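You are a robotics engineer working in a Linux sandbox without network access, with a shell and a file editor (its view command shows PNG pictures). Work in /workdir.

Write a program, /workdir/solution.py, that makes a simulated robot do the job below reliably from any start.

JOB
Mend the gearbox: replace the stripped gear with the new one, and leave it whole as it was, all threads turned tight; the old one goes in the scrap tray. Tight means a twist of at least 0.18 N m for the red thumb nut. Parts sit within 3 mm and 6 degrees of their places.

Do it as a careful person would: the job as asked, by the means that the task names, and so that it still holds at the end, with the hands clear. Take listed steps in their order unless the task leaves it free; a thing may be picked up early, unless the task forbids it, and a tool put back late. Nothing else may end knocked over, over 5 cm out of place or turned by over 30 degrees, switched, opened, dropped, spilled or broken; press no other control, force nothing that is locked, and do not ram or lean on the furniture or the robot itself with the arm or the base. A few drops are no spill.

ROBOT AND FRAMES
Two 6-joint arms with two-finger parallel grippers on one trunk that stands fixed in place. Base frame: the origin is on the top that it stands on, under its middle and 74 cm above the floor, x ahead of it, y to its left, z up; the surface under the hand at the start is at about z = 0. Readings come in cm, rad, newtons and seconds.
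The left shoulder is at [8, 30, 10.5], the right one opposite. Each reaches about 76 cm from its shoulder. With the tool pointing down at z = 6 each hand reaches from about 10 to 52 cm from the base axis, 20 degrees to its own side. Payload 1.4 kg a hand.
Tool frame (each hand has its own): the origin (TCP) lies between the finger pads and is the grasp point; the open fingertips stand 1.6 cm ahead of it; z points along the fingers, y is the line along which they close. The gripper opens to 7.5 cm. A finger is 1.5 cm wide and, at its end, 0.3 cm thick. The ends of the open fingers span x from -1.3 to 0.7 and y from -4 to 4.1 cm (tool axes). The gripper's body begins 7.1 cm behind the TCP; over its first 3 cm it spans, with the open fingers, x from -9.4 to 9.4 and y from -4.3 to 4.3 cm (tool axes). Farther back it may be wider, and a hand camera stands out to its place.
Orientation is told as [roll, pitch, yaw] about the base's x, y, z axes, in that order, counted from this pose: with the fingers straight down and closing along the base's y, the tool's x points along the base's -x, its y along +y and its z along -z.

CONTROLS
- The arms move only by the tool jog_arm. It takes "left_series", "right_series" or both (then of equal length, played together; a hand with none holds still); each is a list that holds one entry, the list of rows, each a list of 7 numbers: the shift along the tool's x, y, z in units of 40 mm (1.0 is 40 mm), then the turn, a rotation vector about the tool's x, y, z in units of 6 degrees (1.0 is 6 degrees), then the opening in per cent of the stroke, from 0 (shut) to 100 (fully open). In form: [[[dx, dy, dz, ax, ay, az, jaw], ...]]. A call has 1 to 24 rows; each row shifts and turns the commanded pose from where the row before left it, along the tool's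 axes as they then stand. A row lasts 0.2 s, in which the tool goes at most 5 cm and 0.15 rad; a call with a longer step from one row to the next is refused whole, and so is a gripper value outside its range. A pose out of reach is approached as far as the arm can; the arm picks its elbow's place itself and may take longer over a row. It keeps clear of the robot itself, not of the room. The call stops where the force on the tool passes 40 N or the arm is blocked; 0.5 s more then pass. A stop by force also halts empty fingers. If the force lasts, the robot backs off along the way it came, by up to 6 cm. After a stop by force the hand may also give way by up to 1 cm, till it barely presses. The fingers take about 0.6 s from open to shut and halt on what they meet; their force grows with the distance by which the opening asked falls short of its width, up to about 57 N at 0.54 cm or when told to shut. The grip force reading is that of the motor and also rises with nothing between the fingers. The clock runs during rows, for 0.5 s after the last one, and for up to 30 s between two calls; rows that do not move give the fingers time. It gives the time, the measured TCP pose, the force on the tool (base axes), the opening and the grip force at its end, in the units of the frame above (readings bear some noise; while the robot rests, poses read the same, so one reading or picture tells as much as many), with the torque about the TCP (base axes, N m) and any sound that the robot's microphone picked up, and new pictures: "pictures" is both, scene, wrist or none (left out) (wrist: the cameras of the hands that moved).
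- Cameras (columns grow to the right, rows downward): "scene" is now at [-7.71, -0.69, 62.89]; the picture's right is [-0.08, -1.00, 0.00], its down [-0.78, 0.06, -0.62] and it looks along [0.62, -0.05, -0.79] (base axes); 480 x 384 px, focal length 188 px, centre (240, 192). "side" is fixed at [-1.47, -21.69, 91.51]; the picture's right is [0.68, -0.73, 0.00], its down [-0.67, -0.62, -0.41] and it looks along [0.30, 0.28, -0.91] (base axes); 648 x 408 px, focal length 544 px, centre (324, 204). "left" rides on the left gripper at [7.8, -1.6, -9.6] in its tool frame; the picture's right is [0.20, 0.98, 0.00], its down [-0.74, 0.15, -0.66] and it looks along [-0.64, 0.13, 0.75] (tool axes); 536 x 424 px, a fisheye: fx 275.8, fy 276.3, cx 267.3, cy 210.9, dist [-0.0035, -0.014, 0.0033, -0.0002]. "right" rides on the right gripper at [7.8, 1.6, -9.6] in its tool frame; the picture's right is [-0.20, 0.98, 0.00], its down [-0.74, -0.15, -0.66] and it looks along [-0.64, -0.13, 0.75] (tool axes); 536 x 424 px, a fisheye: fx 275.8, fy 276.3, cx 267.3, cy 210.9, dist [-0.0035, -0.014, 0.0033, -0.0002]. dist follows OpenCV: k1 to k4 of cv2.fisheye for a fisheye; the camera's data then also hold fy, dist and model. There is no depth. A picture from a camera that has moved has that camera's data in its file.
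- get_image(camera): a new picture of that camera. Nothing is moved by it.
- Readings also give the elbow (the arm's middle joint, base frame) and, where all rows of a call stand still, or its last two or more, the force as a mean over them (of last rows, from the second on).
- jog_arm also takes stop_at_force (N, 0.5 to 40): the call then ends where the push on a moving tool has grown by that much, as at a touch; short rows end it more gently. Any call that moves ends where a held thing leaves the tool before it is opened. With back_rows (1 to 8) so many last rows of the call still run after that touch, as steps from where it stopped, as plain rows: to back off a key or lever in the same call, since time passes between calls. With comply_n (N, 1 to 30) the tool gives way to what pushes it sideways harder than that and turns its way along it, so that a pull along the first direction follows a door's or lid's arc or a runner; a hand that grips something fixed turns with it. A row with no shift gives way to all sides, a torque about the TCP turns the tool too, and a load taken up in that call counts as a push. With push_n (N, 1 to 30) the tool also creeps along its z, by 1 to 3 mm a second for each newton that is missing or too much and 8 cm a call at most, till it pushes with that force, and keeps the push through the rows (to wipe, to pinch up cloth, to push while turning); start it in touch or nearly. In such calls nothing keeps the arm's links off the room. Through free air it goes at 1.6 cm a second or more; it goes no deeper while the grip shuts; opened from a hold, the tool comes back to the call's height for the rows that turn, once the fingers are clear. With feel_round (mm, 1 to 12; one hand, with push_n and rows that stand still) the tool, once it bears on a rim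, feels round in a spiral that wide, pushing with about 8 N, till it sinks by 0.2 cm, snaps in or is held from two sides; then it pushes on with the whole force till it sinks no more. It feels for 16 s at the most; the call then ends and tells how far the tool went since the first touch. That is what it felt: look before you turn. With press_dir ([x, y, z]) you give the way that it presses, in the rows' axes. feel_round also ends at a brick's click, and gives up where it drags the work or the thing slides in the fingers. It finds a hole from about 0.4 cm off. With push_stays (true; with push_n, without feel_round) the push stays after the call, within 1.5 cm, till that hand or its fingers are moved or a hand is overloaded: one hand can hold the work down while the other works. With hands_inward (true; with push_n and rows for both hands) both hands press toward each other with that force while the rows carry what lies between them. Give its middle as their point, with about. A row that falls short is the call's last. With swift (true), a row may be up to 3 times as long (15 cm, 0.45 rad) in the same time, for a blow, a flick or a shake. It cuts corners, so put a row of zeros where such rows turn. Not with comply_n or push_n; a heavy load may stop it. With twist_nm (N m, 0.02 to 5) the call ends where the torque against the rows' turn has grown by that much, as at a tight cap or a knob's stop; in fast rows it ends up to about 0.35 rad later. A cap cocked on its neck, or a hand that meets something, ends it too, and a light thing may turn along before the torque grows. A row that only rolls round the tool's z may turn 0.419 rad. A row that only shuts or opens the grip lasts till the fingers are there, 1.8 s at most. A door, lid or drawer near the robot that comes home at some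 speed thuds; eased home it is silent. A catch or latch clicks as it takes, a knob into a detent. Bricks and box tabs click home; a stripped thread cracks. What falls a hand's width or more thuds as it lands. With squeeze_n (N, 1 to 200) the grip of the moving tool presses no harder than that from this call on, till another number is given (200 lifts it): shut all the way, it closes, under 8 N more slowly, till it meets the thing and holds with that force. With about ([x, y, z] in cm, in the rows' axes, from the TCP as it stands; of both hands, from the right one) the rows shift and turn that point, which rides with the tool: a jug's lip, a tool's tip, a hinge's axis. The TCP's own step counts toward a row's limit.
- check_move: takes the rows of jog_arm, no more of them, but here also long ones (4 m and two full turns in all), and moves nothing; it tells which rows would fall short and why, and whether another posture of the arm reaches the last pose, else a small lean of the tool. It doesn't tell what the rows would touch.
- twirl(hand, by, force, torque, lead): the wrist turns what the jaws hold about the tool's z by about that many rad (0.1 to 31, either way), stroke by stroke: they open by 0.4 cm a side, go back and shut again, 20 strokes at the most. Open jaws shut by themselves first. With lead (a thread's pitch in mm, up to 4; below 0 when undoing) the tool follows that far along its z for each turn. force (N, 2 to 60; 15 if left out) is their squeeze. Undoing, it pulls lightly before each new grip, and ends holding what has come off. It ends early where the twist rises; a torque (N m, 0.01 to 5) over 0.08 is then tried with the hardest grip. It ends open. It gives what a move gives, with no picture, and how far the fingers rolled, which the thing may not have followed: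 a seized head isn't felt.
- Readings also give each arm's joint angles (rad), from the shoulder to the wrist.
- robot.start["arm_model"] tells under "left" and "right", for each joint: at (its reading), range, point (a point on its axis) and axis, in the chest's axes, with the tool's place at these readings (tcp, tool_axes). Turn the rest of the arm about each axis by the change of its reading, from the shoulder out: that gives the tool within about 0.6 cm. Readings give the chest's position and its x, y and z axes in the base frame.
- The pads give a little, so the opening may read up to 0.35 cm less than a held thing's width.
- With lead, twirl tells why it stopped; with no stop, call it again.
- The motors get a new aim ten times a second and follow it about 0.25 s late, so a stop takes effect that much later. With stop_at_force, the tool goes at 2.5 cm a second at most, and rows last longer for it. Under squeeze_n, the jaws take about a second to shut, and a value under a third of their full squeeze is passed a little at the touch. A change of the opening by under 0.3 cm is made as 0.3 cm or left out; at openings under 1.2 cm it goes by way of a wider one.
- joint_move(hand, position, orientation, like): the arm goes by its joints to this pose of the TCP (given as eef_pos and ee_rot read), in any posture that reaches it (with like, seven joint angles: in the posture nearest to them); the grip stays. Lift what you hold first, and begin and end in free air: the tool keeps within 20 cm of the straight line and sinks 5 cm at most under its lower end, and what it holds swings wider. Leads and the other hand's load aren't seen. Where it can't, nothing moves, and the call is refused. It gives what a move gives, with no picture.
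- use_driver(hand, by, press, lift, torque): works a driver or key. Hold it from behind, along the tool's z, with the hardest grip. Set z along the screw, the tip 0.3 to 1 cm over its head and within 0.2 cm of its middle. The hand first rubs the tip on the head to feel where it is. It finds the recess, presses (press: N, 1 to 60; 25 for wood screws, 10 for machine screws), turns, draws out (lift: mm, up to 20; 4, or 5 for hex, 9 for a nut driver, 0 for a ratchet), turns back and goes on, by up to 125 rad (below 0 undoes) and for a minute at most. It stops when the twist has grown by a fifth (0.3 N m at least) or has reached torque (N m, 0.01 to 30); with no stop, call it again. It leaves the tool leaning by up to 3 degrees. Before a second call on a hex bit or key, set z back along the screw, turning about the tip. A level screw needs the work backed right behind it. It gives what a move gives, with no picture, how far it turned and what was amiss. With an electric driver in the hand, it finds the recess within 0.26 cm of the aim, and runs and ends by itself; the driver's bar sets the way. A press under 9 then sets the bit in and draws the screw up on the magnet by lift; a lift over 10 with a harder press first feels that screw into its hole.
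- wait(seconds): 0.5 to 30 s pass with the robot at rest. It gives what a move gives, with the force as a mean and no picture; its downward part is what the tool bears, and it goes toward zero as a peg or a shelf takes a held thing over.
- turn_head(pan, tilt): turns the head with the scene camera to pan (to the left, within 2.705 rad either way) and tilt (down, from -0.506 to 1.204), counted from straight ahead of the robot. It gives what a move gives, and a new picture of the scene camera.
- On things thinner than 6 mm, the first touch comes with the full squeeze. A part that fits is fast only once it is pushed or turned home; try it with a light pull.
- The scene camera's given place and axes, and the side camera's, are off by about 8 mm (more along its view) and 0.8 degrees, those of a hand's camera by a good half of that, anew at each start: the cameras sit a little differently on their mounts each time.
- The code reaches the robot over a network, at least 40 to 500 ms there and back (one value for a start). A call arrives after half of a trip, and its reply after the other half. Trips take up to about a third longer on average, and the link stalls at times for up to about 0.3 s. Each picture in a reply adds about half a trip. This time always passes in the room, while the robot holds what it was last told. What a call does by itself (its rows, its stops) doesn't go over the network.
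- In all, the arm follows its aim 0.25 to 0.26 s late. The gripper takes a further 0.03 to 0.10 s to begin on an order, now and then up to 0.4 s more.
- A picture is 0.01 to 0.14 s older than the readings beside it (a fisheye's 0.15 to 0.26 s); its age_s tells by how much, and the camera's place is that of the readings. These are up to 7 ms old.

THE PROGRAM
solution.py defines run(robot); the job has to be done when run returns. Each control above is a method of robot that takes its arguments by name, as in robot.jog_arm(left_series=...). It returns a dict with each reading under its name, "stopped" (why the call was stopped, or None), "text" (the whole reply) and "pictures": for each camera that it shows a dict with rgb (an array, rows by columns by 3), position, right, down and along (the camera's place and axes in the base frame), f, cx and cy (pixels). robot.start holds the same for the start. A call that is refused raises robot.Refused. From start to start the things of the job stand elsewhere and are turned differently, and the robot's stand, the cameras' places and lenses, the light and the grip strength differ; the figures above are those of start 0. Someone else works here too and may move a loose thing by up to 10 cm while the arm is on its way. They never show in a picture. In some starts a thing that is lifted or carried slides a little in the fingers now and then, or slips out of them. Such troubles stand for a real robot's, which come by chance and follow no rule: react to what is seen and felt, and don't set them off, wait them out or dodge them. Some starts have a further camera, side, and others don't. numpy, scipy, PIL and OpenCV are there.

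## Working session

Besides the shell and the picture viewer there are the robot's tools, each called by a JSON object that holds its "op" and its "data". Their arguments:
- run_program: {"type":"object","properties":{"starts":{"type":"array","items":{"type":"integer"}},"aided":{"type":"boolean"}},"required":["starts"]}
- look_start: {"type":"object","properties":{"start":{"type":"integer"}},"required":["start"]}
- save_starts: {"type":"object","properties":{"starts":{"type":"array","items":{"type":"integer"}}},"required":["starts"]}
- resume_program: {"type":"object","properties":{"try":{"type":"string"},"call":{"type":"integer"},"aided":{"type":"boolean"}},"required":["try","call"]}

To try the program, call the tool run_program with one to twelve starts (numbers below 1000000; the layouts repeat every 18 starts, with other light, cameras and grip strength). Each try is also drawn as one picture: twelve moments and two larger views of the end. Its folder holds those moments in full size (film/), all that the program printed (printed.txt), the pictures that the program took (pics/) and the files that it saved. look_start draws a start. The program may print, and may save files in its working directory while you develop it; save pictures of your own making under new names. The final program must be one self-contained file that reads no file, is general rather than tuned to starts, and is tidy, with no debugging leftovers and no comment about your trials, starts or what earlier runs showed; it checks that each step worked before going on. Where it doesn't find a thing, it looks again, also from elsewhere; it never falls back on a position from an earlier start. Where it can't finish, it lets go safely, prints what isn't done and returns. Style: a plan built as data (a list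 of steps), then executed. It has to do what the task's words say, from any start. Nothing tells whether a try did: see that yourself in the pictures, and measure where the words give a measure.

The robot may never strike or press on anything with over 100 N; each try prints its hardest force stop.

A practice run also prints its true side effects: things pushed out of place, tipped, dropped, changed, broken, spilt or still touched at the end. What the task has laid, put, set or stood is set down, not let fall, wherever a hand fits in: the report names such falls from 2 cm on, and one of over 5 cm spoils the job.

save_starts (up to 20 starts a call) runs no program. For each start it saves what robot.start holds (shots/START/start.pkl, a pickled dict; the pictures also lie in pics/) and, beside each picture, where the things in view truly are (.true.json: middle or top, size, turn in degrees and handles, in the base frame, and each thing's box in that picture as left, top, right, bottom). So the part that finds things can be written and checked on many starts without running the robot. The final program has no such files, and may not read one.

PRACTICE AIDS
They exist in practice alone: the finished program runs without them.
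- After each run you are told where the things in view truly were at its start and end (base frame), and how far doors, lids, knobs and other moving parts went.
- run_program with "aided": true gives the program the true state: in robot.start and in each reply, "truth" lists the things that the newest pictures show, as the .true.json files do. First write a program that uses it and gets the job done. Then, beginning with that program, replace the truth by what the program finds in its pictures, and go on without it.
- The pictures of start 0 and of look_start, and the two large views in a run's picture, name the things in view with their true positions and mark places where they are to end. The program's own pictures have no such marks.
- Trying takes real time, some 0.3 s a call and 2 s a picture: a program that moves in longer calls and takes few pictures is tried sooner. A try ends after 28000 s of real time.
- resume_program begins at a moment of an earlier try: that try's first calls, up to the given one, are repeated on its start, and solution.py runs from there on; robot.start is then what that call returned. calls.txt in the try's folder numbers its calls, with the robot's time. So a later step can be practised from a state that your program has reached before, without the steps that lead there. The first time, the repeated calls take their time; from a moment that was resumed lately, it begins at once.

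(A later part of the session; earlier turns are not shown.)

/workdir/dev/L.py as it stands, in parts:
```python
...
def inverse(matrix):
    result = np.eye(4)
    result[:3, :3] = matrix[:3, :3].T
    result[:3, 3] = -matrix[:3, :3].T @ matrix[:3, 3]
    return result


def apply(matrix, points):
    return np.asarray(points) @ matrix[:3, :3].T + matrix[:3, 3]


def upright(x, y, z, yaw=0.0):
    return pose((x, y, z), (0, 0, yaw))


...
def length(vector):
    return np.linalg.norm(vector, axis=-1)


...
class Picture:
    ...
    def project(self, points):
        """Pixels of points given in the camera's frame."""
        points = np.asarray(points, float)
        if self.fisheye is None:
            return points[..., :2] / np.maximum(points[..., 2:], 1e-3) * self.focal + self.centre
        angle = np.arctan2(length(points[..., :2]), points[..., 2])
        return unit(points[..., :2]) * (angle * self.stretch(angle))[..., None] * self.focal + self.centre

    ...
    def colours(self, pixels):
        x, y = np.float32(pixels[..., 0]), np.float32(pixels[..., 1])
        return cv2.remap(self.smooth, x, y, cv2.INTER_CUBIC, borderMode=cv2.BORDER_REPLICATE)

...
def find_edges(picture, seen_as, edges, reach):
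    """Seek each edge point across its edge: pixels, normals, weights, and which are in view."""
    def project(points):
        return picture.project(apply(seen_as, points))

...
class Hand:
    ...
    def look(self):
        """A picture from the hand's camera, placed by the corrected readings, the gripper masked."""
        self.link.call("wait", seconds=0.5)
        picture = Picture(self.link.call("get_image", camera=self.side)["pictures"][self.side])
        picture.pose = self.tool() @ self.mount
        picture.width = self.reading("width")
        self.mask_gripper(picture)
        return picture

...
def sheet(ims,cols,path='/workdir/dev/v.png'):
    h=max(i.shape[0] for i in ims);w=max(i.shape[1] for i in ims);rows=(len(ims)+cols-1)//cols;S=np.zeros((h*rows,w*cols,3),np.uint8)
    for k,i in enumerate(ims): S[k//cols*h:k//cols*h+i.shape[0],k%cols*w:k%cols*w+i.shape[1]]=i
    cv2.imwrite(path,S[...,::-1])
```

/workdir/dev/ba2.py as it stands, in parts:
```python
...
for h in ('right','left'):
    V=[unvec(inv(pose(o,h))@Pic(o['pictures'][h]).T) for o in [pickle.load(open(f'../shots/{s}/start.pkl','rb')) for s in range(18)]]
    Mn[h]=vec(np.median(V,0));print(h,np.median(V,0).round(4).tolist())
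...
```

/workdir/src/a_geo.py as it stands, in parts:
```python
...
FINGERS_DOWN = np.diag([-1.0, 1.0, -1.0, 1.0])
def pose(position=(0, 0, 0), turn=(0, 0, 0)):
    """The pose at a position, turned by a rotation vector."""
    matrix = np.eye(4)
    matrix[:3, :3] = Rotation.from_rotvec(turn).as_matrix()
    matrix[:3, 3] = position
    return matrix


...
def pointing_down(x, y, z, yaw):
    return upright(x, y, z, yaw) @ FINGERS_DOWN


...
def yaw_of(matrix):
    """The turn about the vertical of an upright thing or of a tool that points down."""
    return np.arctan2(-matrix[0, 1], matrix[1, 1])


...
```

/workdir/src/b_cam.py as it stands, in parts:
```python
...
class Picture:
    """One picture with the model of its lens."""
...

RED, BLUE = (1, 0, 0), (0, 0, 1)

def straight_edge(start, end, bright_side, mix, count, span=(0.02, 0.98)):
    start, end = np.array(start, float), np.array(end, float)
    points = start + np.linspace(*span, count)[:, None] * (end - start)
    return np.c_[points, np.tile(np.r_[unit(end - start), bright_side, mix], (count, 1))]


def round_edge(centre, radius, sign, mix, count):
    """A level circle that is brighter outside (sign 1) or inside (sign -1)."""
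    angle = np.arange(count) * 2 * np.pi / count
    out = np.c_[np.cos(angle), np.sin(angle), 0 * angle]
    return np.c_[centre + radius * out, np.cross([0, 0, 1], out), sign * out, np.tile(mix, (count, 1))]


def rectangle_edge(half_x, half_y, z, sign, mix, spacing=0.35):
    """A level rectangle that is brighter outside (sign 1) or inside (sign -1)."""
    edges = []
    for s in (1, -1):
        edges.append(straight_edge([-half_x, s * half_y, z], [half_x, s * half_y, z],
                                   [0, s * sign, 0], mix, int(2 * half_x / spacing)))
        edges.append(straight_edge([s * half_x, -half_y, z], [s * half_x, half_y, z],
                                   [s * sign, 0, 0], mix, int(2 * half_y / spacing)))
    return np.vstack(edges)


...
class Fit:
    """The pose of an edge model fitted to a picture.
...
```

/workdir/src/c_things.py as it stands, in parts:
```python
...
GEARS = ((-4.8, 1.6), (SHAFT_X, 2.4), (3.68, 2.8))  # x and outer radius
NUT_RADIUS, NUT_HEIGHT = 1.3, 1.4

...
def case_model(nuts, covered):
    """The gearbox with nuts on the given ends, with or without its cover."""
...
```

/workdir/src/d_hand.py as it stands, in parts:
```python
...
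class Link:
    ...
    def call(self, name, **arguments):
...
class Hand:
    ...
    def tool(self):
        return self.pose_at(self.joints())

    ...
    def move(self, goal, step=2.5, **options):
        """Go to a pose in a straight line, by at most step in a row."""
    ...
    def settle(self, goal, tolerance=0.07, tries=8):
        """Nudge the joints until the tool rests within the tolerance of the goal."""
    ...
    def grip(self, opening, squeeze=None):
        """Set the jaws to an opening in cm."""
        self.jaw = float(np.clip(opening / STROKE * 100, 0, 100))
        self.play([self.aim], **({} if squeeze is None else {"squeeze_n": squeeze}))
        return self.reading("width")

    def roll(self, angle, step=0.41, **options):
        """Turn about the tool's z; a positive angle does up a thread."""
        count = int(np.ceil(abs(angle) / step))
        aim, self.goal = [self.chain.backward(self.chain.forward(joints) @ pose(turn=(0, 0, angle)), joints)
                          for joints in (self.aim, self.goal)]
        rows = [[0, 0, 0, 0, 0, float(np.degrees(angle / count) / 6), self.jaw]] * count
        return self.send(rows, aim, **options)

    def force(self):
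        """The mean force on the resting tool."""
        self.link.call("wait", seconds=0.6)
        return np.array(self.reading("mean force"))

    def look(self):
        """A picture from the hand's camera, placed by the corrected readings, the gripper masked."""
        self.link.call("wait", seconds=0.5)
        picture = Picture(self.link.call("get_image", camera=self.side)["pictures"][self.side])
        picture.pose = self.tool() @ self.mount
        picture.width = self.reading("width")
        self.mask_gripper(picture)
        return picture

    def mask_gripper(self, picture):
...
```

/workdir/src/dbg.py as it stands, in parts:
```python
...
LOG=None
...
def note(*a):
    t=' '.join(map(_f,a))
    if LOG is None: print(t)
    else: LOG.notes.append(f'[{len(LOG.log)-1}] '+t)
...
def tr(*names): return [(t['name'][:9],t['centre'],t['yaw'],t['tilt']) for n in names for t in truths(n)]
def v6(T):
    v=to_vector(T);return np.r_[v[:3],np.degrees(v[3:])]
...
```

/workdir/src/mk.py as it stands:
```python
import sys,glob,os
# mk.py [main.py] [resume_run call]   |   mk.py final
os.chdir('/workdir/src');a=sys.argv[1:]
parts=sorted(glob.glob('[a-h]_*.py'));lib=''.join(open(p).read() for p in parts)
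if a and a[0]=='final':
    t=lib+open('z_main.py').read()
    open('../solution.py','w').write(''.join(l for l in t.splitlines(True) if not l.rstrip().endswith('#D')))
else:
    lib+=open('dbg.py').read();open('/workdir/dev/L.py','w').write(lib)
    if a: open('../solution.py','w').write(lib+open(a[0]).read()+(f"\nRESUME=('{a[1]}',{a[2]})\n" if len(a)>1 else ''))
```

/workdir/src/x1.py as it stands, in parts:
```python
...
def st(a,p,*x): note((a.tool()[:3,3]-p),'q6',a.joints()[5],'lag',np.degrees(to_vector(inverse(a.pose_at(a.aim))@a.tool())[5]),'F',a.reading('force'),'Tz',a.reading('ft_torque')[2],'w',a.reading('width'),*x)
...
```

View /workdir/dev/v.png

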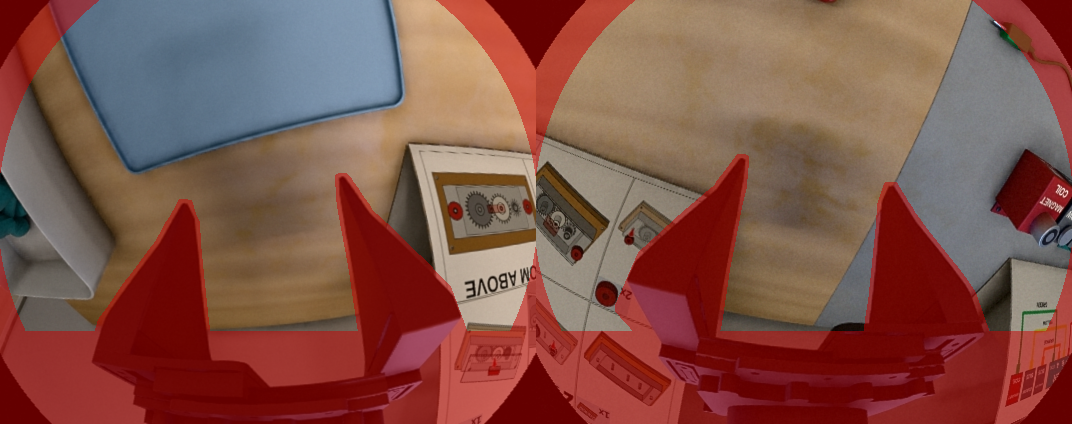

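```bash
cd /workdir/dev; cat > show.py <<'E'
from L import *
import sys,os
# show.py run cols idx[:x0,y0,x1,y1[,zoom]] ...
if os.path.exists('v.png'): os.remove('v.png')
L=pickle.load(open(f'/workdir/runs/{sys.argv[1]}/log.pkl','rb'));ims=[];has=[i for i,l in enumerate(L) if l[2].get('pictures')];c0=None
for a in sys.argv[3:]:
    i,*c=a.split(':');i=min(has,key=lambda j:abs(j-int(i)));im=list(L[i][2]['pictures'].values())[0]['rgb']
    c=c0=c if c!=[''] else c0
    if c:
        c=list(map(float,c[0].split(',')));z=c[4] if len(c)>4 else 1;c=list(map(int,c));im=cv2.resize(im[c[1]:c[3],c[0]:c[2]],None,fx=z,fy=z,interpolation=cv2.INTER_CUBIC)
    im=im.copy();cv2.putText(im,str(i),(3,14),0,.5,(255,255,0),1);ims.append(im)
sheet(ims,int(sys.argv[2]))
E
python3 show.py 008_start1 3 22:200,130,330,250,3 102: 112: 14:190,100,320,220,3 99:200,130,330,250,3 94:
```

```text
(no output)
```

View /workdir/dev/v.png

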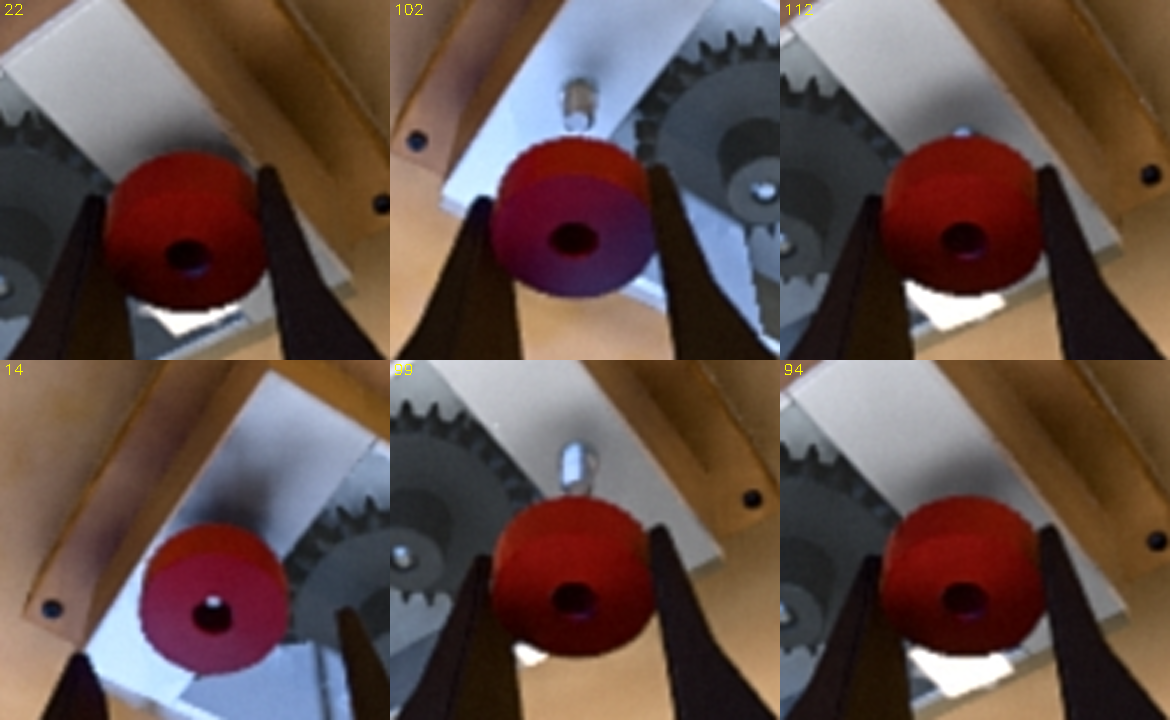

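```bash
cd /workdir/src; sed -i 's/^RED, BLUE = (1, 0, 0), (0, 0, 1)/RED, GREEN, BLUE = np.eye(3)/' b_cam.py
python3 - <<'E'
s=open('b_cam.py').read()
s=s.replace('''def rectangle_edge(''','''def cylinder_outline(eye, radius, bottom, top, sign, mix, count):
    """The outline of an upright cylinder seen from above."""
    edges = []
    for z, near in ((bottom, True), (top, False)):
        circle = round_edge([0, 0, z], radius, sign, mix, count)
        edges.append(circle[(circle[:, :2] @ eye[:2] > radius ** 2) == near])
    if length(eye[:2]) > 2 * radius:
        for way in (1, -1):
            angle = np.arctan2(eye[1], eye[0]) + way * np.arccos(radius / length(eye[:2]))
            out = np.array([np.cos(angle), np.sin(angle), 0])
            edges.append(straight_edge(radius * out + [0, 0, bottom], radius * out + [0, 0, top],
                                       sign * out, mix, 5, (0.15, 0.85)))
    return np.vstack(edges)


def rectangle_edge(''')
open('b_cam.py','w').write(s)
E
cat >> c_things.py <<'E'

def nut_model(eye):
    """A thumb nut; its frame lies in the middle of its lower face."""
    return np.vstack([cylinder_outline(eye, NUT_RADIUS, 0, NUT_HEIGHT, 1, GREEN, 64),
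                      round_edge([0, 0, NUT_HEIGHT], 0.35, 1, RED, 20)])

E
cat >> dbg.py <<'E'
def drawfit(pic,f,z=3,box=None):
    edges,pixels,weight,miss,inv=f.dbg;P=pic.pixels(apply(f.pose,edges[:,:3]))
    if box is None: lo=np.maximum(P[inv].min(0)-12,0).astype(int);hi=(P[inv].max(0)+12).astype(int)
    else: lo,hi=np.array(box[:2]),np.array(box[2:])
    im=cv2.resize(pic.rgb[lo[1]:hi[1],lo[0]:hi[0]],None,fx=z,fy=z,interpolation=cv2.INTER_CUBIC)
    for p,w,r,v in zip(P-lo,weight,miss,inv):
        if v: cv2.circle(im,tuple(int(round(x*16)) for x in (p+.5)*z-.5),16,(0,255,0) if w>0 and abs(r)<0.8 else (0,255,255),-1,cv2.LINE_AA,4)
    return im
def keep(hand,picture):
    if LOG: LOG.log[-1][2]['dbg']=dict(side=hand.side,pose=picture.pose,mount=hand.mount,width=picture.width,tool=hand.tool(),free=np.packbits(picture.free))
def load(run): return pickle.load(open(f'/workdir/runs/{run}/log.pkl','rb'))
def getpic(L,i):
    o=L[i][2];d=o['dbg'];p=Picture(o['pictures'][d['side']]);p.pose=d['pose'];p.width=d['width'];p.tool=d['tool'];p.truth=o.get('truth');p.free=np.unpackbits(d['free'])[:p.free.size].reshape(p.free.shape);return p
E
python3 - <<'E'
s=open('/workdir/src/d_hand.py').read()
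s=s.replace("        self.mask_gripper(picture)\n        return picture","        self.mask_gripper(picture)\n        keep(self, picture)  #D\n        return picture")
open('/workdir/src/d_hand.py','w').write(s)
E
python3 mk.py x1.py; cd ../dev; cat > rep.py <<'E'
# offline replay of solution.py against a logged run; re-saves the log with fresh dbg info
import sys,os,pickle
run=sys.argv[1];g={};exec(open('/workdir/solution.py').read(),g)
n=len(pickle.load(open(f'/workdir/runs/{run}/log.pkl','rb')))-1;g['RESUME']=(run,int(sys.argv[2]) if len(sys.argv)>2 else n)
class End(BaseException): pass
class R:
    class Refused(Exception): pass
    def __getattr__(s,k):
        def f(**a): raise End()
        return f
os.makedirs('/workdir/runs/rep',exist_ok=True);os.chdir('/workdir/runs/rep')
try: g['run'](R())
except End: print('end of log')
E
python3 rep.py 008_start1; python3 - <<'E'
from L import *
L=load('rep');G=None;ims=[]
g=[t for t in L[0][2]['truth'] if t['name']=='gearbox case'][0];G=upright(*g['centre'][:2],0,np.radians(g['yaw']))
for i in [i for i,l in enumerate(L) if 'dbg' in l[2]][3:]:
    p=getpic(L,i);f=Fit(p,G,case_model((1,-1),True),[2,2,2,.15,.15,.15],(12,8,5,3,2,2));G=f.pose
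    z=[t for t in p.truth if 'nut' in t['name'] and 'centre' in t][-1]['centre'][2]-.7
    a=Fit(p,G@upright(8.4,0,z),nut_model,[.5,.5,.5,.1,.1,.001],(10,6,4,3,2,2));b=Fit(p,G@upright(8.4,0,z),nut_model,[.5,.5,.001,.001,.001,.001],(10,6,4,3,2,2))
    e=a.dbg;out=e[0][:,10]==1;ok=e[4]&(e[2]>0)&(abs(e[3])<1)
    note(i,f.count,z,a.count,a.share,v6(inverse(G)@a.pose),'|',v6(inverse(G)@b.pose)[:2],b.share,e[3][ok&out].mean(),e[3][ok&~out].mean(),'inhand',(inverse(p.tool)@b.pose)[:3,3]);ims.append(drawfit(p,a,4))
sheet([ims[k] for k in (0,1,5,-3,-2,-1)],3)
E
```

```text
14 178 5.70 69 0.73 [8.17 0.44 5.05 3.08 0.99 -0.00] | [8.41 -0.09] 0.51 -0.01 -0.03 inhand [0.15 -0.02 3.91]
22 171 5.80 50 0.82 [8.31 -0.15 5.57 0.97 -0.09 0.00] | [8.45 0.03] 0.61 -0.01 0.16 inhand [-0.13 0.00 1.97]
30 172 5.80 54 0.86 [8.29 -0.17 5.59 0.14 -0.59 -0.00] | [8.39 0.01] 0.65 0.00 0.21 inhand [-0.05 -0.04 2.08]
38 164 5.90 51 0.78 [8.27 -0.24 5.59 -1.08 -1.17 -0.00] | [8.42 0.03] 0.65 -0.04 0.40 inhand [-0.05 -0.03 2.07]
45 178 5.90 46 0.69 [7.85 -0.74 5.03 -3.72 2.37 0.00] | [8.40 -0.02] 0.69 0.03 -0.07 inhand [-0.01 -0.03 2.22]
53 173 6.00 49 0.72 [7.77 -0.81 4.99 -3.07 3.70 -0.00] | [8.43 0.02] 0.54 0.12 -0.02 inhand [-0.12 -0.02 2.31]
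60 171 6.10 50 0.77 [7.78 -0.82 5.06 -3.68 1.75 0.00] | [8.44 0.04] 0.58 0.07 0.13 inhand [-0.06 -0.01 2.07]
67 165 6.10 45 0.69 [7.78 -0.85 5.12 -4.02 2.60 0.00] | [8.41 -0.02] 0.63 0.09 -0.01 inhand [-0.16 -0.03 2.07]
75 166 6.20 47 0.68 [7.81 -0.82 5.15 -3.41 -0.74 -0.00] | [8.42 0.04] 0.62 0.12 -0.12 inhand [-0.13 -0.03 2.21]
83 172 6.30 54 0.82 [7.78 -0.85 5.23 -4.24 2.96 0.00] | [8.47 0.04] 0.55 0.14 0.04 inhand [-0.19 0.02 2.04]
94 172 6.30 50 0.74 [7.74 -0.79 5.25 -3.86 3.79 0.00] | [8.41 0.05] 0.53 0.18 0.03 inhand [0.04 -0.00 2.16]
99 183 8.10 43 0.67 [8.27 -0.28 7.74 -1.47 -1.01 -0.00] | [8.44 0.04] 0.54 -0.03 0.32 inhand [0.03 -0.02 2.17]
102 193 8.00 46 0.70 [7.80 1.07 6.90 6.24 -0.10 -0.00] | [8.35 0.06] 0.55 0.12 0.00 inhand [0.12 0.01 2.07]
112 179 6.60 49 0.73 [7.84 -0.77 5.57 -3.96 2.73 0.00] | [8.47 0.10] 0.48 0.12 0.00 inhand [0.04 -0.02 2.19]
```

View /workdir/dev/v.png

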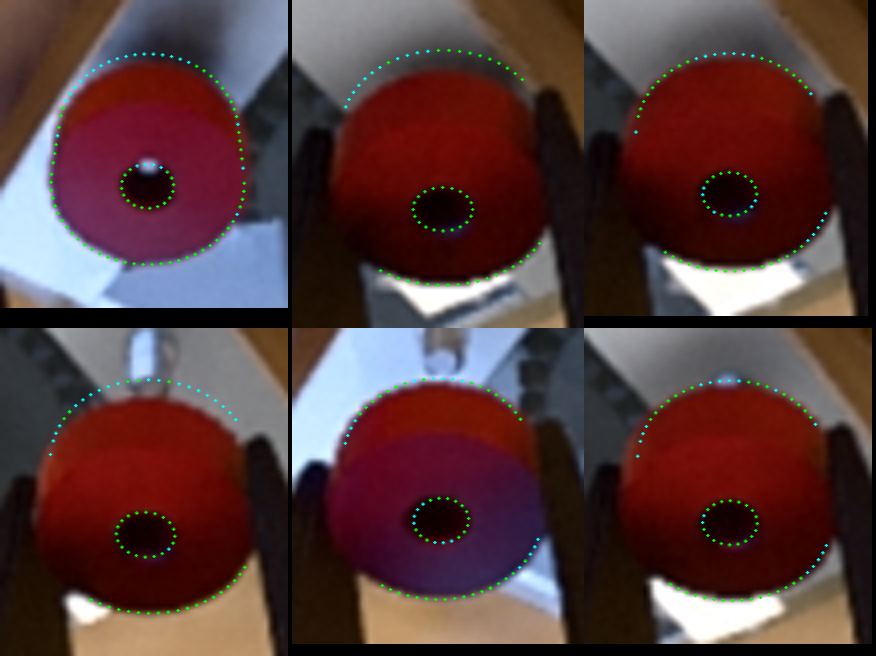

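```bash
cd /workdir/dev; python3 - <<'E'
from L import *
L=load('rep');D=[]
g=[t for t in L[0][2]['truth'] if t['name']=='gearbox case'][0];G=upright(*g['centre'][:2],0,np.radians(g['yaw']))
ids=[i for i,l in enumerate(L) if 'dbg' in l[2]]
for i in ids[:13]:
    p=getpic(L,i);G=Fit(p,G,case_model((1,-1),True),[2,2,2,.15,.15,.15],(30,20,12,8,5,3,2,2)).pose
    k=ids.index(i)-3;D.append((p,G@upright(8.4,0,5.7+max(0,k)*0.0622)))
def mod(x): return lambda eye: np.vstack([cylinder_outline(eye,x[0],x[1],x[2],1,GREEN,64),round_edge([0,0,x[2]],x[3],1,RED,20)])
x=np.array([1.3,.45,1.4,.35])
for it in range(4):
    obs=[]
    for p,T in D:
        S=inverse(p.pose)@T;eye=inverse(S)[:3,3];E=mod(x)(eye);obs.append((p,S,E,find_edges(p,S,E,3)))
    def res(y):
        r=[]
        for p,S,E,(px,ac,w,_) in obs:
            P=E[:,:3].copy();out=E[:,10]==1;P[:,:2]*=np.where(out,y[0]/x[0],y[3]/x[3])[:,None];P[:,2]=y[1]+(P[:,2]-x[1])/(x[2]-x[1])*(y[2]-y[1])
            r.append(((p.project(apply(S,P))-px)*ac).sum(1)*w)
        return np.concatenate(r)
    o=least_squares(res,x,loss='cauchy',f_scale=.5);x=o.x;note(x.round(3).tolist(),np.median(abs(o.fun)))
print(x)
for (p,T),i in zip(D,ids):
    a=Fit(p,T,mod(x),[.5,.5,.5,.1,.1,.001],(6,4,3,2,2));b=Fit(p,T,mod(x),[.5,.5,.001,.001,.001,.001],(6,4,3,2,2));note(i,a.count,a.share,v6(inverse(T)@a.pose),v6(inverse(T)@b.pose)[:2],b.share)
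S=pickle.load(open('../shots/13/start.pkl','rb'))
E
```

```text
[1.27 0.46 1.39 0.33] 0.16
[1.27 0.46 1.40 0.33] 0.16
[1.27 0.46 1.39 0.33] 0.15
[1.27 0.46 1.40 0.33] 0.15
[1.26709161 0.45548884 1.39453549 0.32500484]
4 84 0.89 [-0.02 0.02 0.06 5.12 2.29 -0.00] [0.01 -0.03] 0.88
7 94 1.00 [0.04 0.02 -0.07 1.12 -0.62 -0.00] [0.01 -0.04] 1.00
10 87 0.93 [0.11 0.02 -0.09 0.73 -0.58 -0.00] [0.02 -0.03] 0.91
14 82 0.87 [-0.02 0.01 -0.08 0.30 0.58 -0.00] [0.02 -0.04] 0.87
22 55 0.93 [0.03 -0.01 0.02 0.01 -0.06 -0.00] [0.01 -0.03] 0.93
30 58 0.97 [0.01 -0.03 -0.01 -0.80 -0.19 0.00] [0.01 -0.01] 0.98
38 63 1.00 [0.00 -0.05 -0.03 -1.44 -0.56 0.00] [0.00 -0.01] 0.97
45 58 0.97 [0.03 -0.00 0.01 -0.33 -0.39 0.00] [0.01 -0.01] 0.97
53 57 0.93 [0.01 -0.03 -0.02 -0.53 -0.40 0.00] [0.02 -0.01] 0.93
60 60 0.98 [0.04 -0.03 0.01 -0.88 -1.76 -0.00] [0.00 -0.01] 0.97
67 61 1.00 [0.02 -0.03 -0.01 -0.52 -0.67 -0.00] [0.01 -0.02] 0.98
75 56 0.90 [0.01 -0.04 -0.04 -0.84 -0.47 0.00] [0.02 0.00] 0.89
83 55 0.93 [0.01 -0.03 -0.01 -0.67 -0.22 -0.00] [0.01 -0.01] 0.95
```

```bash
cd /workdir/src; python3 - <<'E'
s=open('c_things.py').read()
s=s.replace("NUT_RADIUS, NUT_HEIGHT = 1.3, 1.4","NUT_RADIUS, NUT_NECK, NUT_HEIGHT = 1.267, 0.455, 1.395")
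s=s.replace("cylinder_outline(eye, NUT_RADIUS, 0, NUT_HEIGHT","cylinder_outline(eye, NUT_RADIUS, NUT_NECK, NUT_HEIGHT").replace("NUT_HEIGHT], 0.35","NUT_HEIGHT], 0.325")
open('c_things.py','w').write(s)
E
cat x1.py > x2.py; cat >> x2.py <<'E'
    H=pose((0,0,2.17))@FINGERS_DOWN
    def both(tag):
        nonlocal G,H
        pic=a.look();G=Fit(pic,G,case_model((1,-1),True),[2,2,2,.15,.15,.15],(8,5,3,2,2)).pose
        f=Fit(pic,a.tool()@H,nut_model,[.3,.3,.3,.05,.05,.001],(8,5,3,2,2));H=inverse(a.tool())@f.pose;N=inverse(G)@f.pose
        note(tag,f.share,'nut',N[:3,3]-[8.4,0,0],np.degrees(N[:2,2]).round(1),'H',H[:3,3],tr('nut')[-1][1:],tr('case')[0][1:3]);return N
    def at(dx,dy,z,yaw):
        T=G@upright(8.4+dx,dy,z);T=T@upright(0,0,0,yaw-yaw_of(T@inverse(H)));return T@inverse(H)
    for dx,dy in ((0,0),(.15,0),(0,.25),(-.35,0),(0,0)):
        both('above');a.settle(at(dx,dy,6.7,y1),.05);both(f'== {dx} {dy}')
        a.move(at(dx,dy,5.7,y1),.25);note('F',a.force());both('pressed')
        a.roll(y1-y0,.2);st(a,p);both('rolled')
        a.move(at(dx,dy,7.3,y0),.5);F=a.force();note('pull',F)
        if F[2]<-3:
            a.move(at(0,0,6.4,y0),.5)
            if (dx,dy)==(0,0) and 'done' in dir(): break
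            done=1;a.roll(y0-y1);a.move(at(0,0,7.3,y1),.5);F=a.force();note('pull2',F)
            if F[2]<-3:
                a.move(at(0,0,6.4,y1),.5);a.grip(3.7);a.roll(y1-y0);a.grip(0,12);a.roll(y0-y1);a.move(at(0,0,7.3,y1),.5);note('pull3',a.force())
        else: a.move(at(0,0,7.3,y1))
    for i in range(12):
        a.grip(3.7);a.roll(y0-y1);a.settle(pointing_down(*p+[0,0,.5-.06*i],y1),.1,2);a.grip(0,12)
        stop=a.roll(y1-y0,.2,twist_nm=.1);st(a,p,stop);both('run')
        if stop: break
    a.grip(3.7);a.move(pointing_down(*p,ym));a.settle(pointing_down(*p,ym),.1,2);a.grip(0,200);both('tight0')
    for i in range(14):
        a.roll(.03);a.link.call('wait',seconds=.6);st(a,p)
        if i%2: both('t')
    a.grip(3.7);a.move(pointing_down(*p+[0,0,4],ym))
E
python3 mk.py x2.py 008_start1 112
```

```text
(no output)
```

{"op": "resume_program", "data": {"try": "008_start1", "call": 112, "aided": true}}

```text
start 1: the program ran to its end; ended at 429 s after 214 calls; force stops 0; side effects: none; picture: runs/009_start1/film.png
truly, at the start (base frame, cm): gearbox case middle [21.0, -3.2, 3.2], turned -86.0 degrees; small gear middle [20.7, 1.6, 3.9], turned -86.0 degrees; large gear middle [21.3, -6.9, 3.9], turned -86.0 degrees; new gear middle [26.2, -25.4, 1.6], turned -78.0 degrees; gearbox cover middle [21.0, -3.2, 6.4], turned -86.0 degrees; red thumb nut middle [20.5, 5.2, 6.4], turned -86.0 degrees; red thumb nut middle [21.6, -11.6, 6.4], turned -86.0 degrees; stripped gear middle [21.1, -2.0, 3.9], turned -78.0 degrees; scrap tray top [24.0, 23.1, 0.4], turned -101.0 degrees; blue spares tray middle [30.6, -31.1, 0.5], turned -86.0 degrees; scrap tray middle [24.0, 23.1, 1.6], turned -101.0 degrees; green plug middle [26.0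, 43.2, 0.7], turned 180.0 degrees; blue plug middle [20.7, 43.4, 0.7], turned -180.0 degrees; yellow plug middle [15.5, 43.2, 0.7], turned 180.0 degrees; gearbox leaflet middle [56.4, 1.7, 13.3], turned -99.0 degrees; shirt basket middle [34.0, -63.2, 4.0], turned 180.0 degrees
truly, at the end (base frame, cm): gearbox case middle [21.1, -3.3, 3.2], turned -86.0 degrees; small gear middle [20.8, 1.5, 3.9], turned -86.0 degrees; large gear middle [21.3, -7.0, 3.9], turned -86.0 degrees; new gear middle [26.2, -25.4, 1.6], turned -78.0 degrees; gearbox cover middle [21.1, -3.3, 6.4], turned -86.0 degrees; red thumb nut middle [20.5, 5.1, 6.4], turned -86.0 degrees; red thumb nut middle [21.6, -11.7, 6.4], turned -34.0 degrees; stripped gear middle [21.1, -2.1, 3.9], turned -78.0 degrees; scrap tray top [24.0, 23.1, 0.4], turned -101.0 degrees; scrap tray middle [24.0, 23.1, 1.6], turned -101.0 degrees; green plug middle [26.0, 43.2, 0.7], turned 180.0 degrees; blue spares tray middle [30.6, -31.1, 0.5], turned -86.0 degrees; blue plug middle [20.7, 43.4, 0.7], turned -180.0 degrees; yellow plug middle [15.5, 43.2, 0.7], turned 180.0 degrees; gearbox leaflet middle [56.4, 1.7, 13.3], turned -99.0 degrees
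```

```bash
cd /workdir; awk -F'[][]' '$2>112' runs/009_start1/notes.txt | grep -v "settle" | sed 's/\[21.[01]0 -3.[23]0 3.20\]//' | cut -c1-170
```

```text
[114] above 0.98 nut [0.05 0.03 6.57] [-0.00 0.70] H [-0.03 -0.01 2.22] [[21.70 -11.70 7.30] -4.00 0] [ -86.00]
[119] == 0 0 0.97 nut [0.10 0.05 6.62] [-0.10 -0.40] H [-0.03 -0.01 2.22] [[21.70 -11.70 7.40] -4.00 1] [ -86.00]
[121] F [-0.99 0.22 6.30]
[123] pressed 0.92 nut [-0.01 -0.00 6.29] [-0.70 1.60] H [-0.04 0.01 2.19] [[21.60 -11.60 7.00] -4.00 1] [ -86.00]
[124] [-0.23 0.04 0.43] q6 1.81 lag -0.65 F [0.20 -2.20 7.80] Tz 0.09 w 2.48
[126] rolled 1.00 nut [0.07 -0.00 6.20] [-1.40 -1.00] H [-0.03 -0.01 2.10] [[21.60 -11.60 6.90] 130.00 0] [ -86.00]
[128] pull [-0.84 1.20 -11.09]
[132] pull2 [0.18 -0.16 -0.80]
[134] above 0.95 nut [0.16 -0.16 7.00] [-0.80 0.10] H [-0.06 -0.01 2.13] [[21.50 -11.80 7.80] -4.00 2] [ -86.00]
[138] == 0.15 0 0.95 nut [0.04 -0.09 6.72] [0.50 -0.20] H [-0.06 -0.02 2.14] [[21.60 -11.70 7.50] -4.00 2] [ -86.00]
[140] F [-2.55 1.10 8.52]
[142] pressed 0.93 nut [0.00 -0.06 6.26] [-0.40 1.30] H [-0.06 0.01 2.11] [[21.60 -11.60 7.00] -3.00 0] [ -86.00]
[143] [-0.10 -0.14 0.31] q6 1.77 lag -1.11 F [-1.40 -0.90 5.70] Tz 0.07 w 2.48
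[145] rolled 0.97 nut [0.03 -0.00 6.22] [-0.80 -0.90] H [-0.02 -0.00 1.97] [[21.60 -11.60 6.90] 131.00 0] [ -86.00]
[147] pull [-1.16 2.31 -12.10]
[151] pull2 [0.02 -0.19 -0.71]
[153] above 0.98 nut [0.26 -0.03 6.62] [-1.90 -0.70] H [-0.04 -0.01 1.99] [[21.60 -11.90 7.40] -4.00 3] [ -87.00]
[157] == 0 0.25 0.98 nut [-0.02 0.16 6.72] [-0.70 -0.10] H [-0.03 0.00 1.98] [[21.70 -11.60 7.50] -4.00 1] [ -87.00]
[159] F [-0.41 0.46 5.72]
[161] pressed 0.95 nut [-0.06 0.27 6.33] [0.80 -0.90] H [-0.01 -0.01 1.97] [[21.80 -11.60 7.10] -4.00 2] [ -87.00]
[162] [-0.26 -0.13 0.25] q6 1.76 lag -1.20 F [-0.70 -1.20 4.90] Tz 0.05 w 2.48
[164] rolled 0.97 nut [-0.01 -0.03 6.31] [-0.80 0.10] H [0.02 -0.01 1.81] [[21.50 -11.70 7.00] 131.00 0] [ -86.00]
[166] pull [-0.76 1.64 -10.69]
[170] pull2 [-0.03 -0.93 -0.45]
[172] above 0.98 nut [0.26 -0.18 6.81] [-0.90 -2.20] H [-0.03 -0.04 1.85] [[21.40 -12.00 7.60] -3.00 5] [ -86.00]
[176] == -0.35 0 0.97 nut [-0.37 -0.07 6.74] [-0.40 -0.70] H [-0.01 -0.04 1.85] [[21.50 -11.40 7.50] -4.00 2] [ -86.00]
[178] F [-0.82 0.28 7.65]
[180] pressed 0.98 nut [-0.44 -0.04 6.29] [-0.70 -0.10] H [-0.00 -0.02 1.83] [[21.50 -11.30 7.00] -3.00 1] [ -86.00]
[181] [-0.22 -0.07 0.06] q6 1.79 lag -0.87 F [0.40 -2.50 8.90] Tz 0.09 w 2.48
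[183] rolled 0.97 nut [0.03 -0.01 6.24] [-1.00 -0.40] H [0.02 0.02 1.68] [[21.60 -11.70 7.00] 131.00 0] [ -86.00]
[185] pull [-0.47 0.09 -9.07]
[189] pull2 [0.80 0.27 0.31]
[191] above 0.95 nut [0.01 -0.22 6.98] [1.10 -0.40] H [-0.03 -0.01 1.72] [[21.40 -11.80 7.70] -4.00 3] [ -86.00]
[197] == 0 0 0.97 nut [-0.03 -0.04 6.81] [0.60 -0.50] H [-0.00 -0.03 1.70] [[21.60 -11.70 7.50] -4.00 2] [ -86.00]
[199] F [-3.11 0.30 8.12]
[201] pressed 1.00 nut [0.02 -0.02 6.32] [-0.90 0.60] H [0.00 -0.01 1.70] [[21.60 -11.70 7.00] -4.00 0] [ -86.00]
[202] [-0.16 -0.11 -0.05] q6 1.79 lag -0.83 F [-0.10 -0.50 8.80] Tz 0.03 w 2.48
[204] rolled 1.00 nut [0.03 0.00 6.22] [-0.70 -1.10] H [0.01 0.01 1.60] [[21.60 -11.70 6.90] 131.00 0] [ -86.00]
[206] pull [-1.63 1.83 -11.57]
[213] [-0.16 -0.03 0.19] q6 1.79 lag -0.78 F [0.50 1.90 0.70] Tz 0.06 w 2.52 None
[215] run 0.98 nut [0.01 -0.01 6.20] [-0.70 -0.60] H [-0.12 0.02 1.83] [[21.60 -11.70 6.90] -94.00 0] [ -86.00]
[221] [-0.17 -0.05 0.15] q6 1.79 lag -0.91 F [-0.40 0.50 0.70] Tz 0.02 w 2.48 None
[223] run 0.98 nut [0.05 -0.01 6.08] [-1.30 -0.70] H [-0.05 0.00 1.90] [[21.60 -11.70 6.80] 41.00 0] [ -86.00]
[229] [-0.17 -0.07 0.03] q6 1.78 lag -1.12 F [0.10 -0.10 0.90] Tz 0.03 w 2.52 None
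[231] run 0.81 nut [0.01 -0.01 6.07] [-0.80 -0.60] H [-0.02 0.01 1.78] [[21.60 -11.70 6.70] 178.00 0] [ -86.00]
[236] [-0.16 0.00 0.08] q6 1.79 lag -0.69 F [1.00 1.80 -0.80] Tz 0.01 w 2.48 None
[238] run 1.00 nut [0.02 -0.01 6.00] [-1.20 -0.40] H [-0.17 0.01 1.90] [[21.60 -11.70 6.70] -48.00 0] [ -86.00]
[243] [-0.14 -0.02 -0.02] q6 1.79 lag -0.97 F [0.20 2.20 0.40] Tz 0.01 w 2.52 None
[245] run 0.93 nut [0.04 -0.01 5.92] [-1.50 -0.60] H [-0.19 0.01 1.92] [[21.60 -11.70 6.60] 88.00 0] [ -86.00]
[250] [-0.15 -0.12 -0.18] q6 1.77 lag -1.08 F [-1.20 0.80 -0.30] Tz 0.04 w 2.48 None
[252] run 0.90 nut [-0.01 -0.01 5.91] [-1.20 -1.20] H [-0.01 0.02 1.74] [[21.60 -11.70 6.60] -137.00 0] [ -86.00]
[257] [-0.16 -0.02 -0.09] q6 1.79 lag -1.09 F [-0.60 -0.10 1.10] Tz 0.05 w 2.52 None
[259] run 0.98 nut [0.03 -0.01 5.81] [-1.50 -0.40] H [-0.20 0.01 1.93] [[21.60 -11.70 6.50] -1.00 0] [ -86.00]
[265] [-0.17 -0.10 -0.38] q6 1.78 lag -1.08 F [-0.80 -0.20 0.50] Tz 0.04 w 2.48 None
[267] run 0.97 nut [0.06 -0.01 5.70] [-1.60 -0.60] H [-0.08 -0.00 1.77] [[21.60 -11.70 6.40] 133.00 0] [ -86.00]
[273] STOP right stopped in row 15 (right hand): the torque grew by the amount asked; the commanded pose is now the measured one
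[273] [-0.04 -0.11 -0.29] q6 0.70 lag 0.00 F [-0.80 -0.70 -0.10] Tz -0.03 w 2.48 stopped in row 15 (right hand): the torque grew by the amount asked; the commanded pose i
[275] run 0.77 nut [0.02 -0.00 5.68] [-0.30 -0.80] H [0.07 -0.01 1.82] [[21.60 -11.70 6.40] -13.00 0] [ -86.00]
[282] tight0 0.77 nut [-0.02 -0.01 5.69] [1.20 -0.20] H [-0.02 -0.01 2.01] [[21.60 -11.70 6.40] -13.00 0] [ -86.00]
[284] [-0.08 -0.10 -0.02] q6 -0.02 lag -2.01 F [-0.30 0.20 -0.10] Tz 0.05 w 2.48
[286] [-0.05 -0.09 -0.02] q6 0.00 lag -2.41 F [-0.30 0.30 -1.00] Tz 0.09 w 2.48
[288] t 0.77 nut [-0.02 -0.00 5.67] [1.10 -0.60] H [-0.03 -0.01 2.02] [[21.60 -11.70 6.40] -15.00 0] [ -86.00]
[290] [-0.06 -0.12 -0.02] q6 0.02 lag -2.75 F [-0.40 -0.30 -0.40] Tz 0.09 w 2.48
[292] [-0.07 -0.11 -0.03] q6 0.05 lag -2.81 F [-0.50 0.30 -0.30] Tz 0.11 w 2.48
[294] t 0.72 nut [-0.02 0.00 5.66] [0.80 -0.60] H [-0.03 -0.01 2.03] [[21.60 -11.70 6.40] -18.00 0] [ -86.00]
[296] [-0.07 -0.11 -0.03] q6 0.07 lag -2.92 F [0.00 -1.50 -0.10] Tz 0.11 w 2.48
[298] [-0.06 -0.10 -0.03] q6 0.09 lag -3.09 F [0.50 0.70 1.40] Tz 0.11 w 2.48
[300] t 0.77 nut [-0.02 0.01 5.66] [1.30 -0.20] H [-0.04 -0.01 2.03] [[21.60 -11.70 6.40] -21.00 0] [ -86.00]
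[302] [-0.07 -0.10 -0.04] q6 0.12 lag -3.03 F [0.10 -0.30 0.60] Tz 0.14 w 2.48
[304] [-0.06 -0.10 -0.04] q6 0.14 lag -3.26 F [-0.10 -0.70 1.00] Tz 0.12 w 2.48
[306] t 0.87 nut [-0.03 -0.01 5.69] [1.50 -0.60] H [-0.03 0.01 2.00] [[21.60 -11.70 6.40] -24.00 0] [ -86.00]
[308] [-0.07 -0.10 -0.04] q6 0.17 lag -3.21 F [1.70 -1.50 0.60] Tz 0.20 w 2.48
[310] [-0.06 -0.09 -0.04] q6 0.20 lag -3.09 F [1.40 0.30 1.10] Tz 0.19 w 2.48
[312] t 0.87 nut [-0.04 -0.00 5.68] [1.60 -0.50] H [-0.04 0.01 2.02] [[21.60 -11.70 6.40] -28.00 0] [ -86.00]
[314] [-0.06 -0.09 -0.05] q6 0.22 lag -3.49 F [0.70 -1.50 1.80] Tz 0.20 w 2.48
[316] [-0.06 -0.10 -0.04] q6 0.24 lag -3.60 F [0.10 -0.10 0.30] Tz 0.20 w 2.48
[318] t 0.85 nut [-0.03 0.02 5.64] [0.90 -0.90] H [-0.05 -0.00 2.04] [[21.60 -11.70 6.40] -31.00 0] [ -86.00]
[320] [-0.06 -0.11 -0.05] q6 0.26 lag -3.66 F [0.30 0.30 -0.30] Tz 0.25 w 2.48
[322] [-0.05 -0.10 -0.05] q6 0.28 lag -3.95 F [1.00 -0.10 1.50] Tz 0.25 w 2.48
[324] t 0.84 nut [-0.03 0.04 5.63] [1.30 -1.20] H [-0.07 -0.00 2.06] [[21.60 -11.70 6.40] -34.00 0] [ -86.00]
```

```bash
cd /workdir
cd dev; python3 - <<'E'
from L import *
ims=[]
for s in range(18):
    S=pickle.load(open(f'../shots/{s}/start.pkl','rb'));p=Picture(S['pictures']['scene'])
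    x,y=np.mgrid[60:-5:-.25,45:-50:-.25];im=np.clip(p.colours(p.pixels(np.dstack([x,y,0*x]))),0,255).astype(np.uint8);im=cv2.resize(im,None,fx=.85,fy=.85,interpolation=cv2.INTER_AREA);cv2.putText(im,str(s),(3,14),0,.5,(255,255,0),1);ims.append(im)
sheet(ims,4)
E
```

```text
(no output)
```

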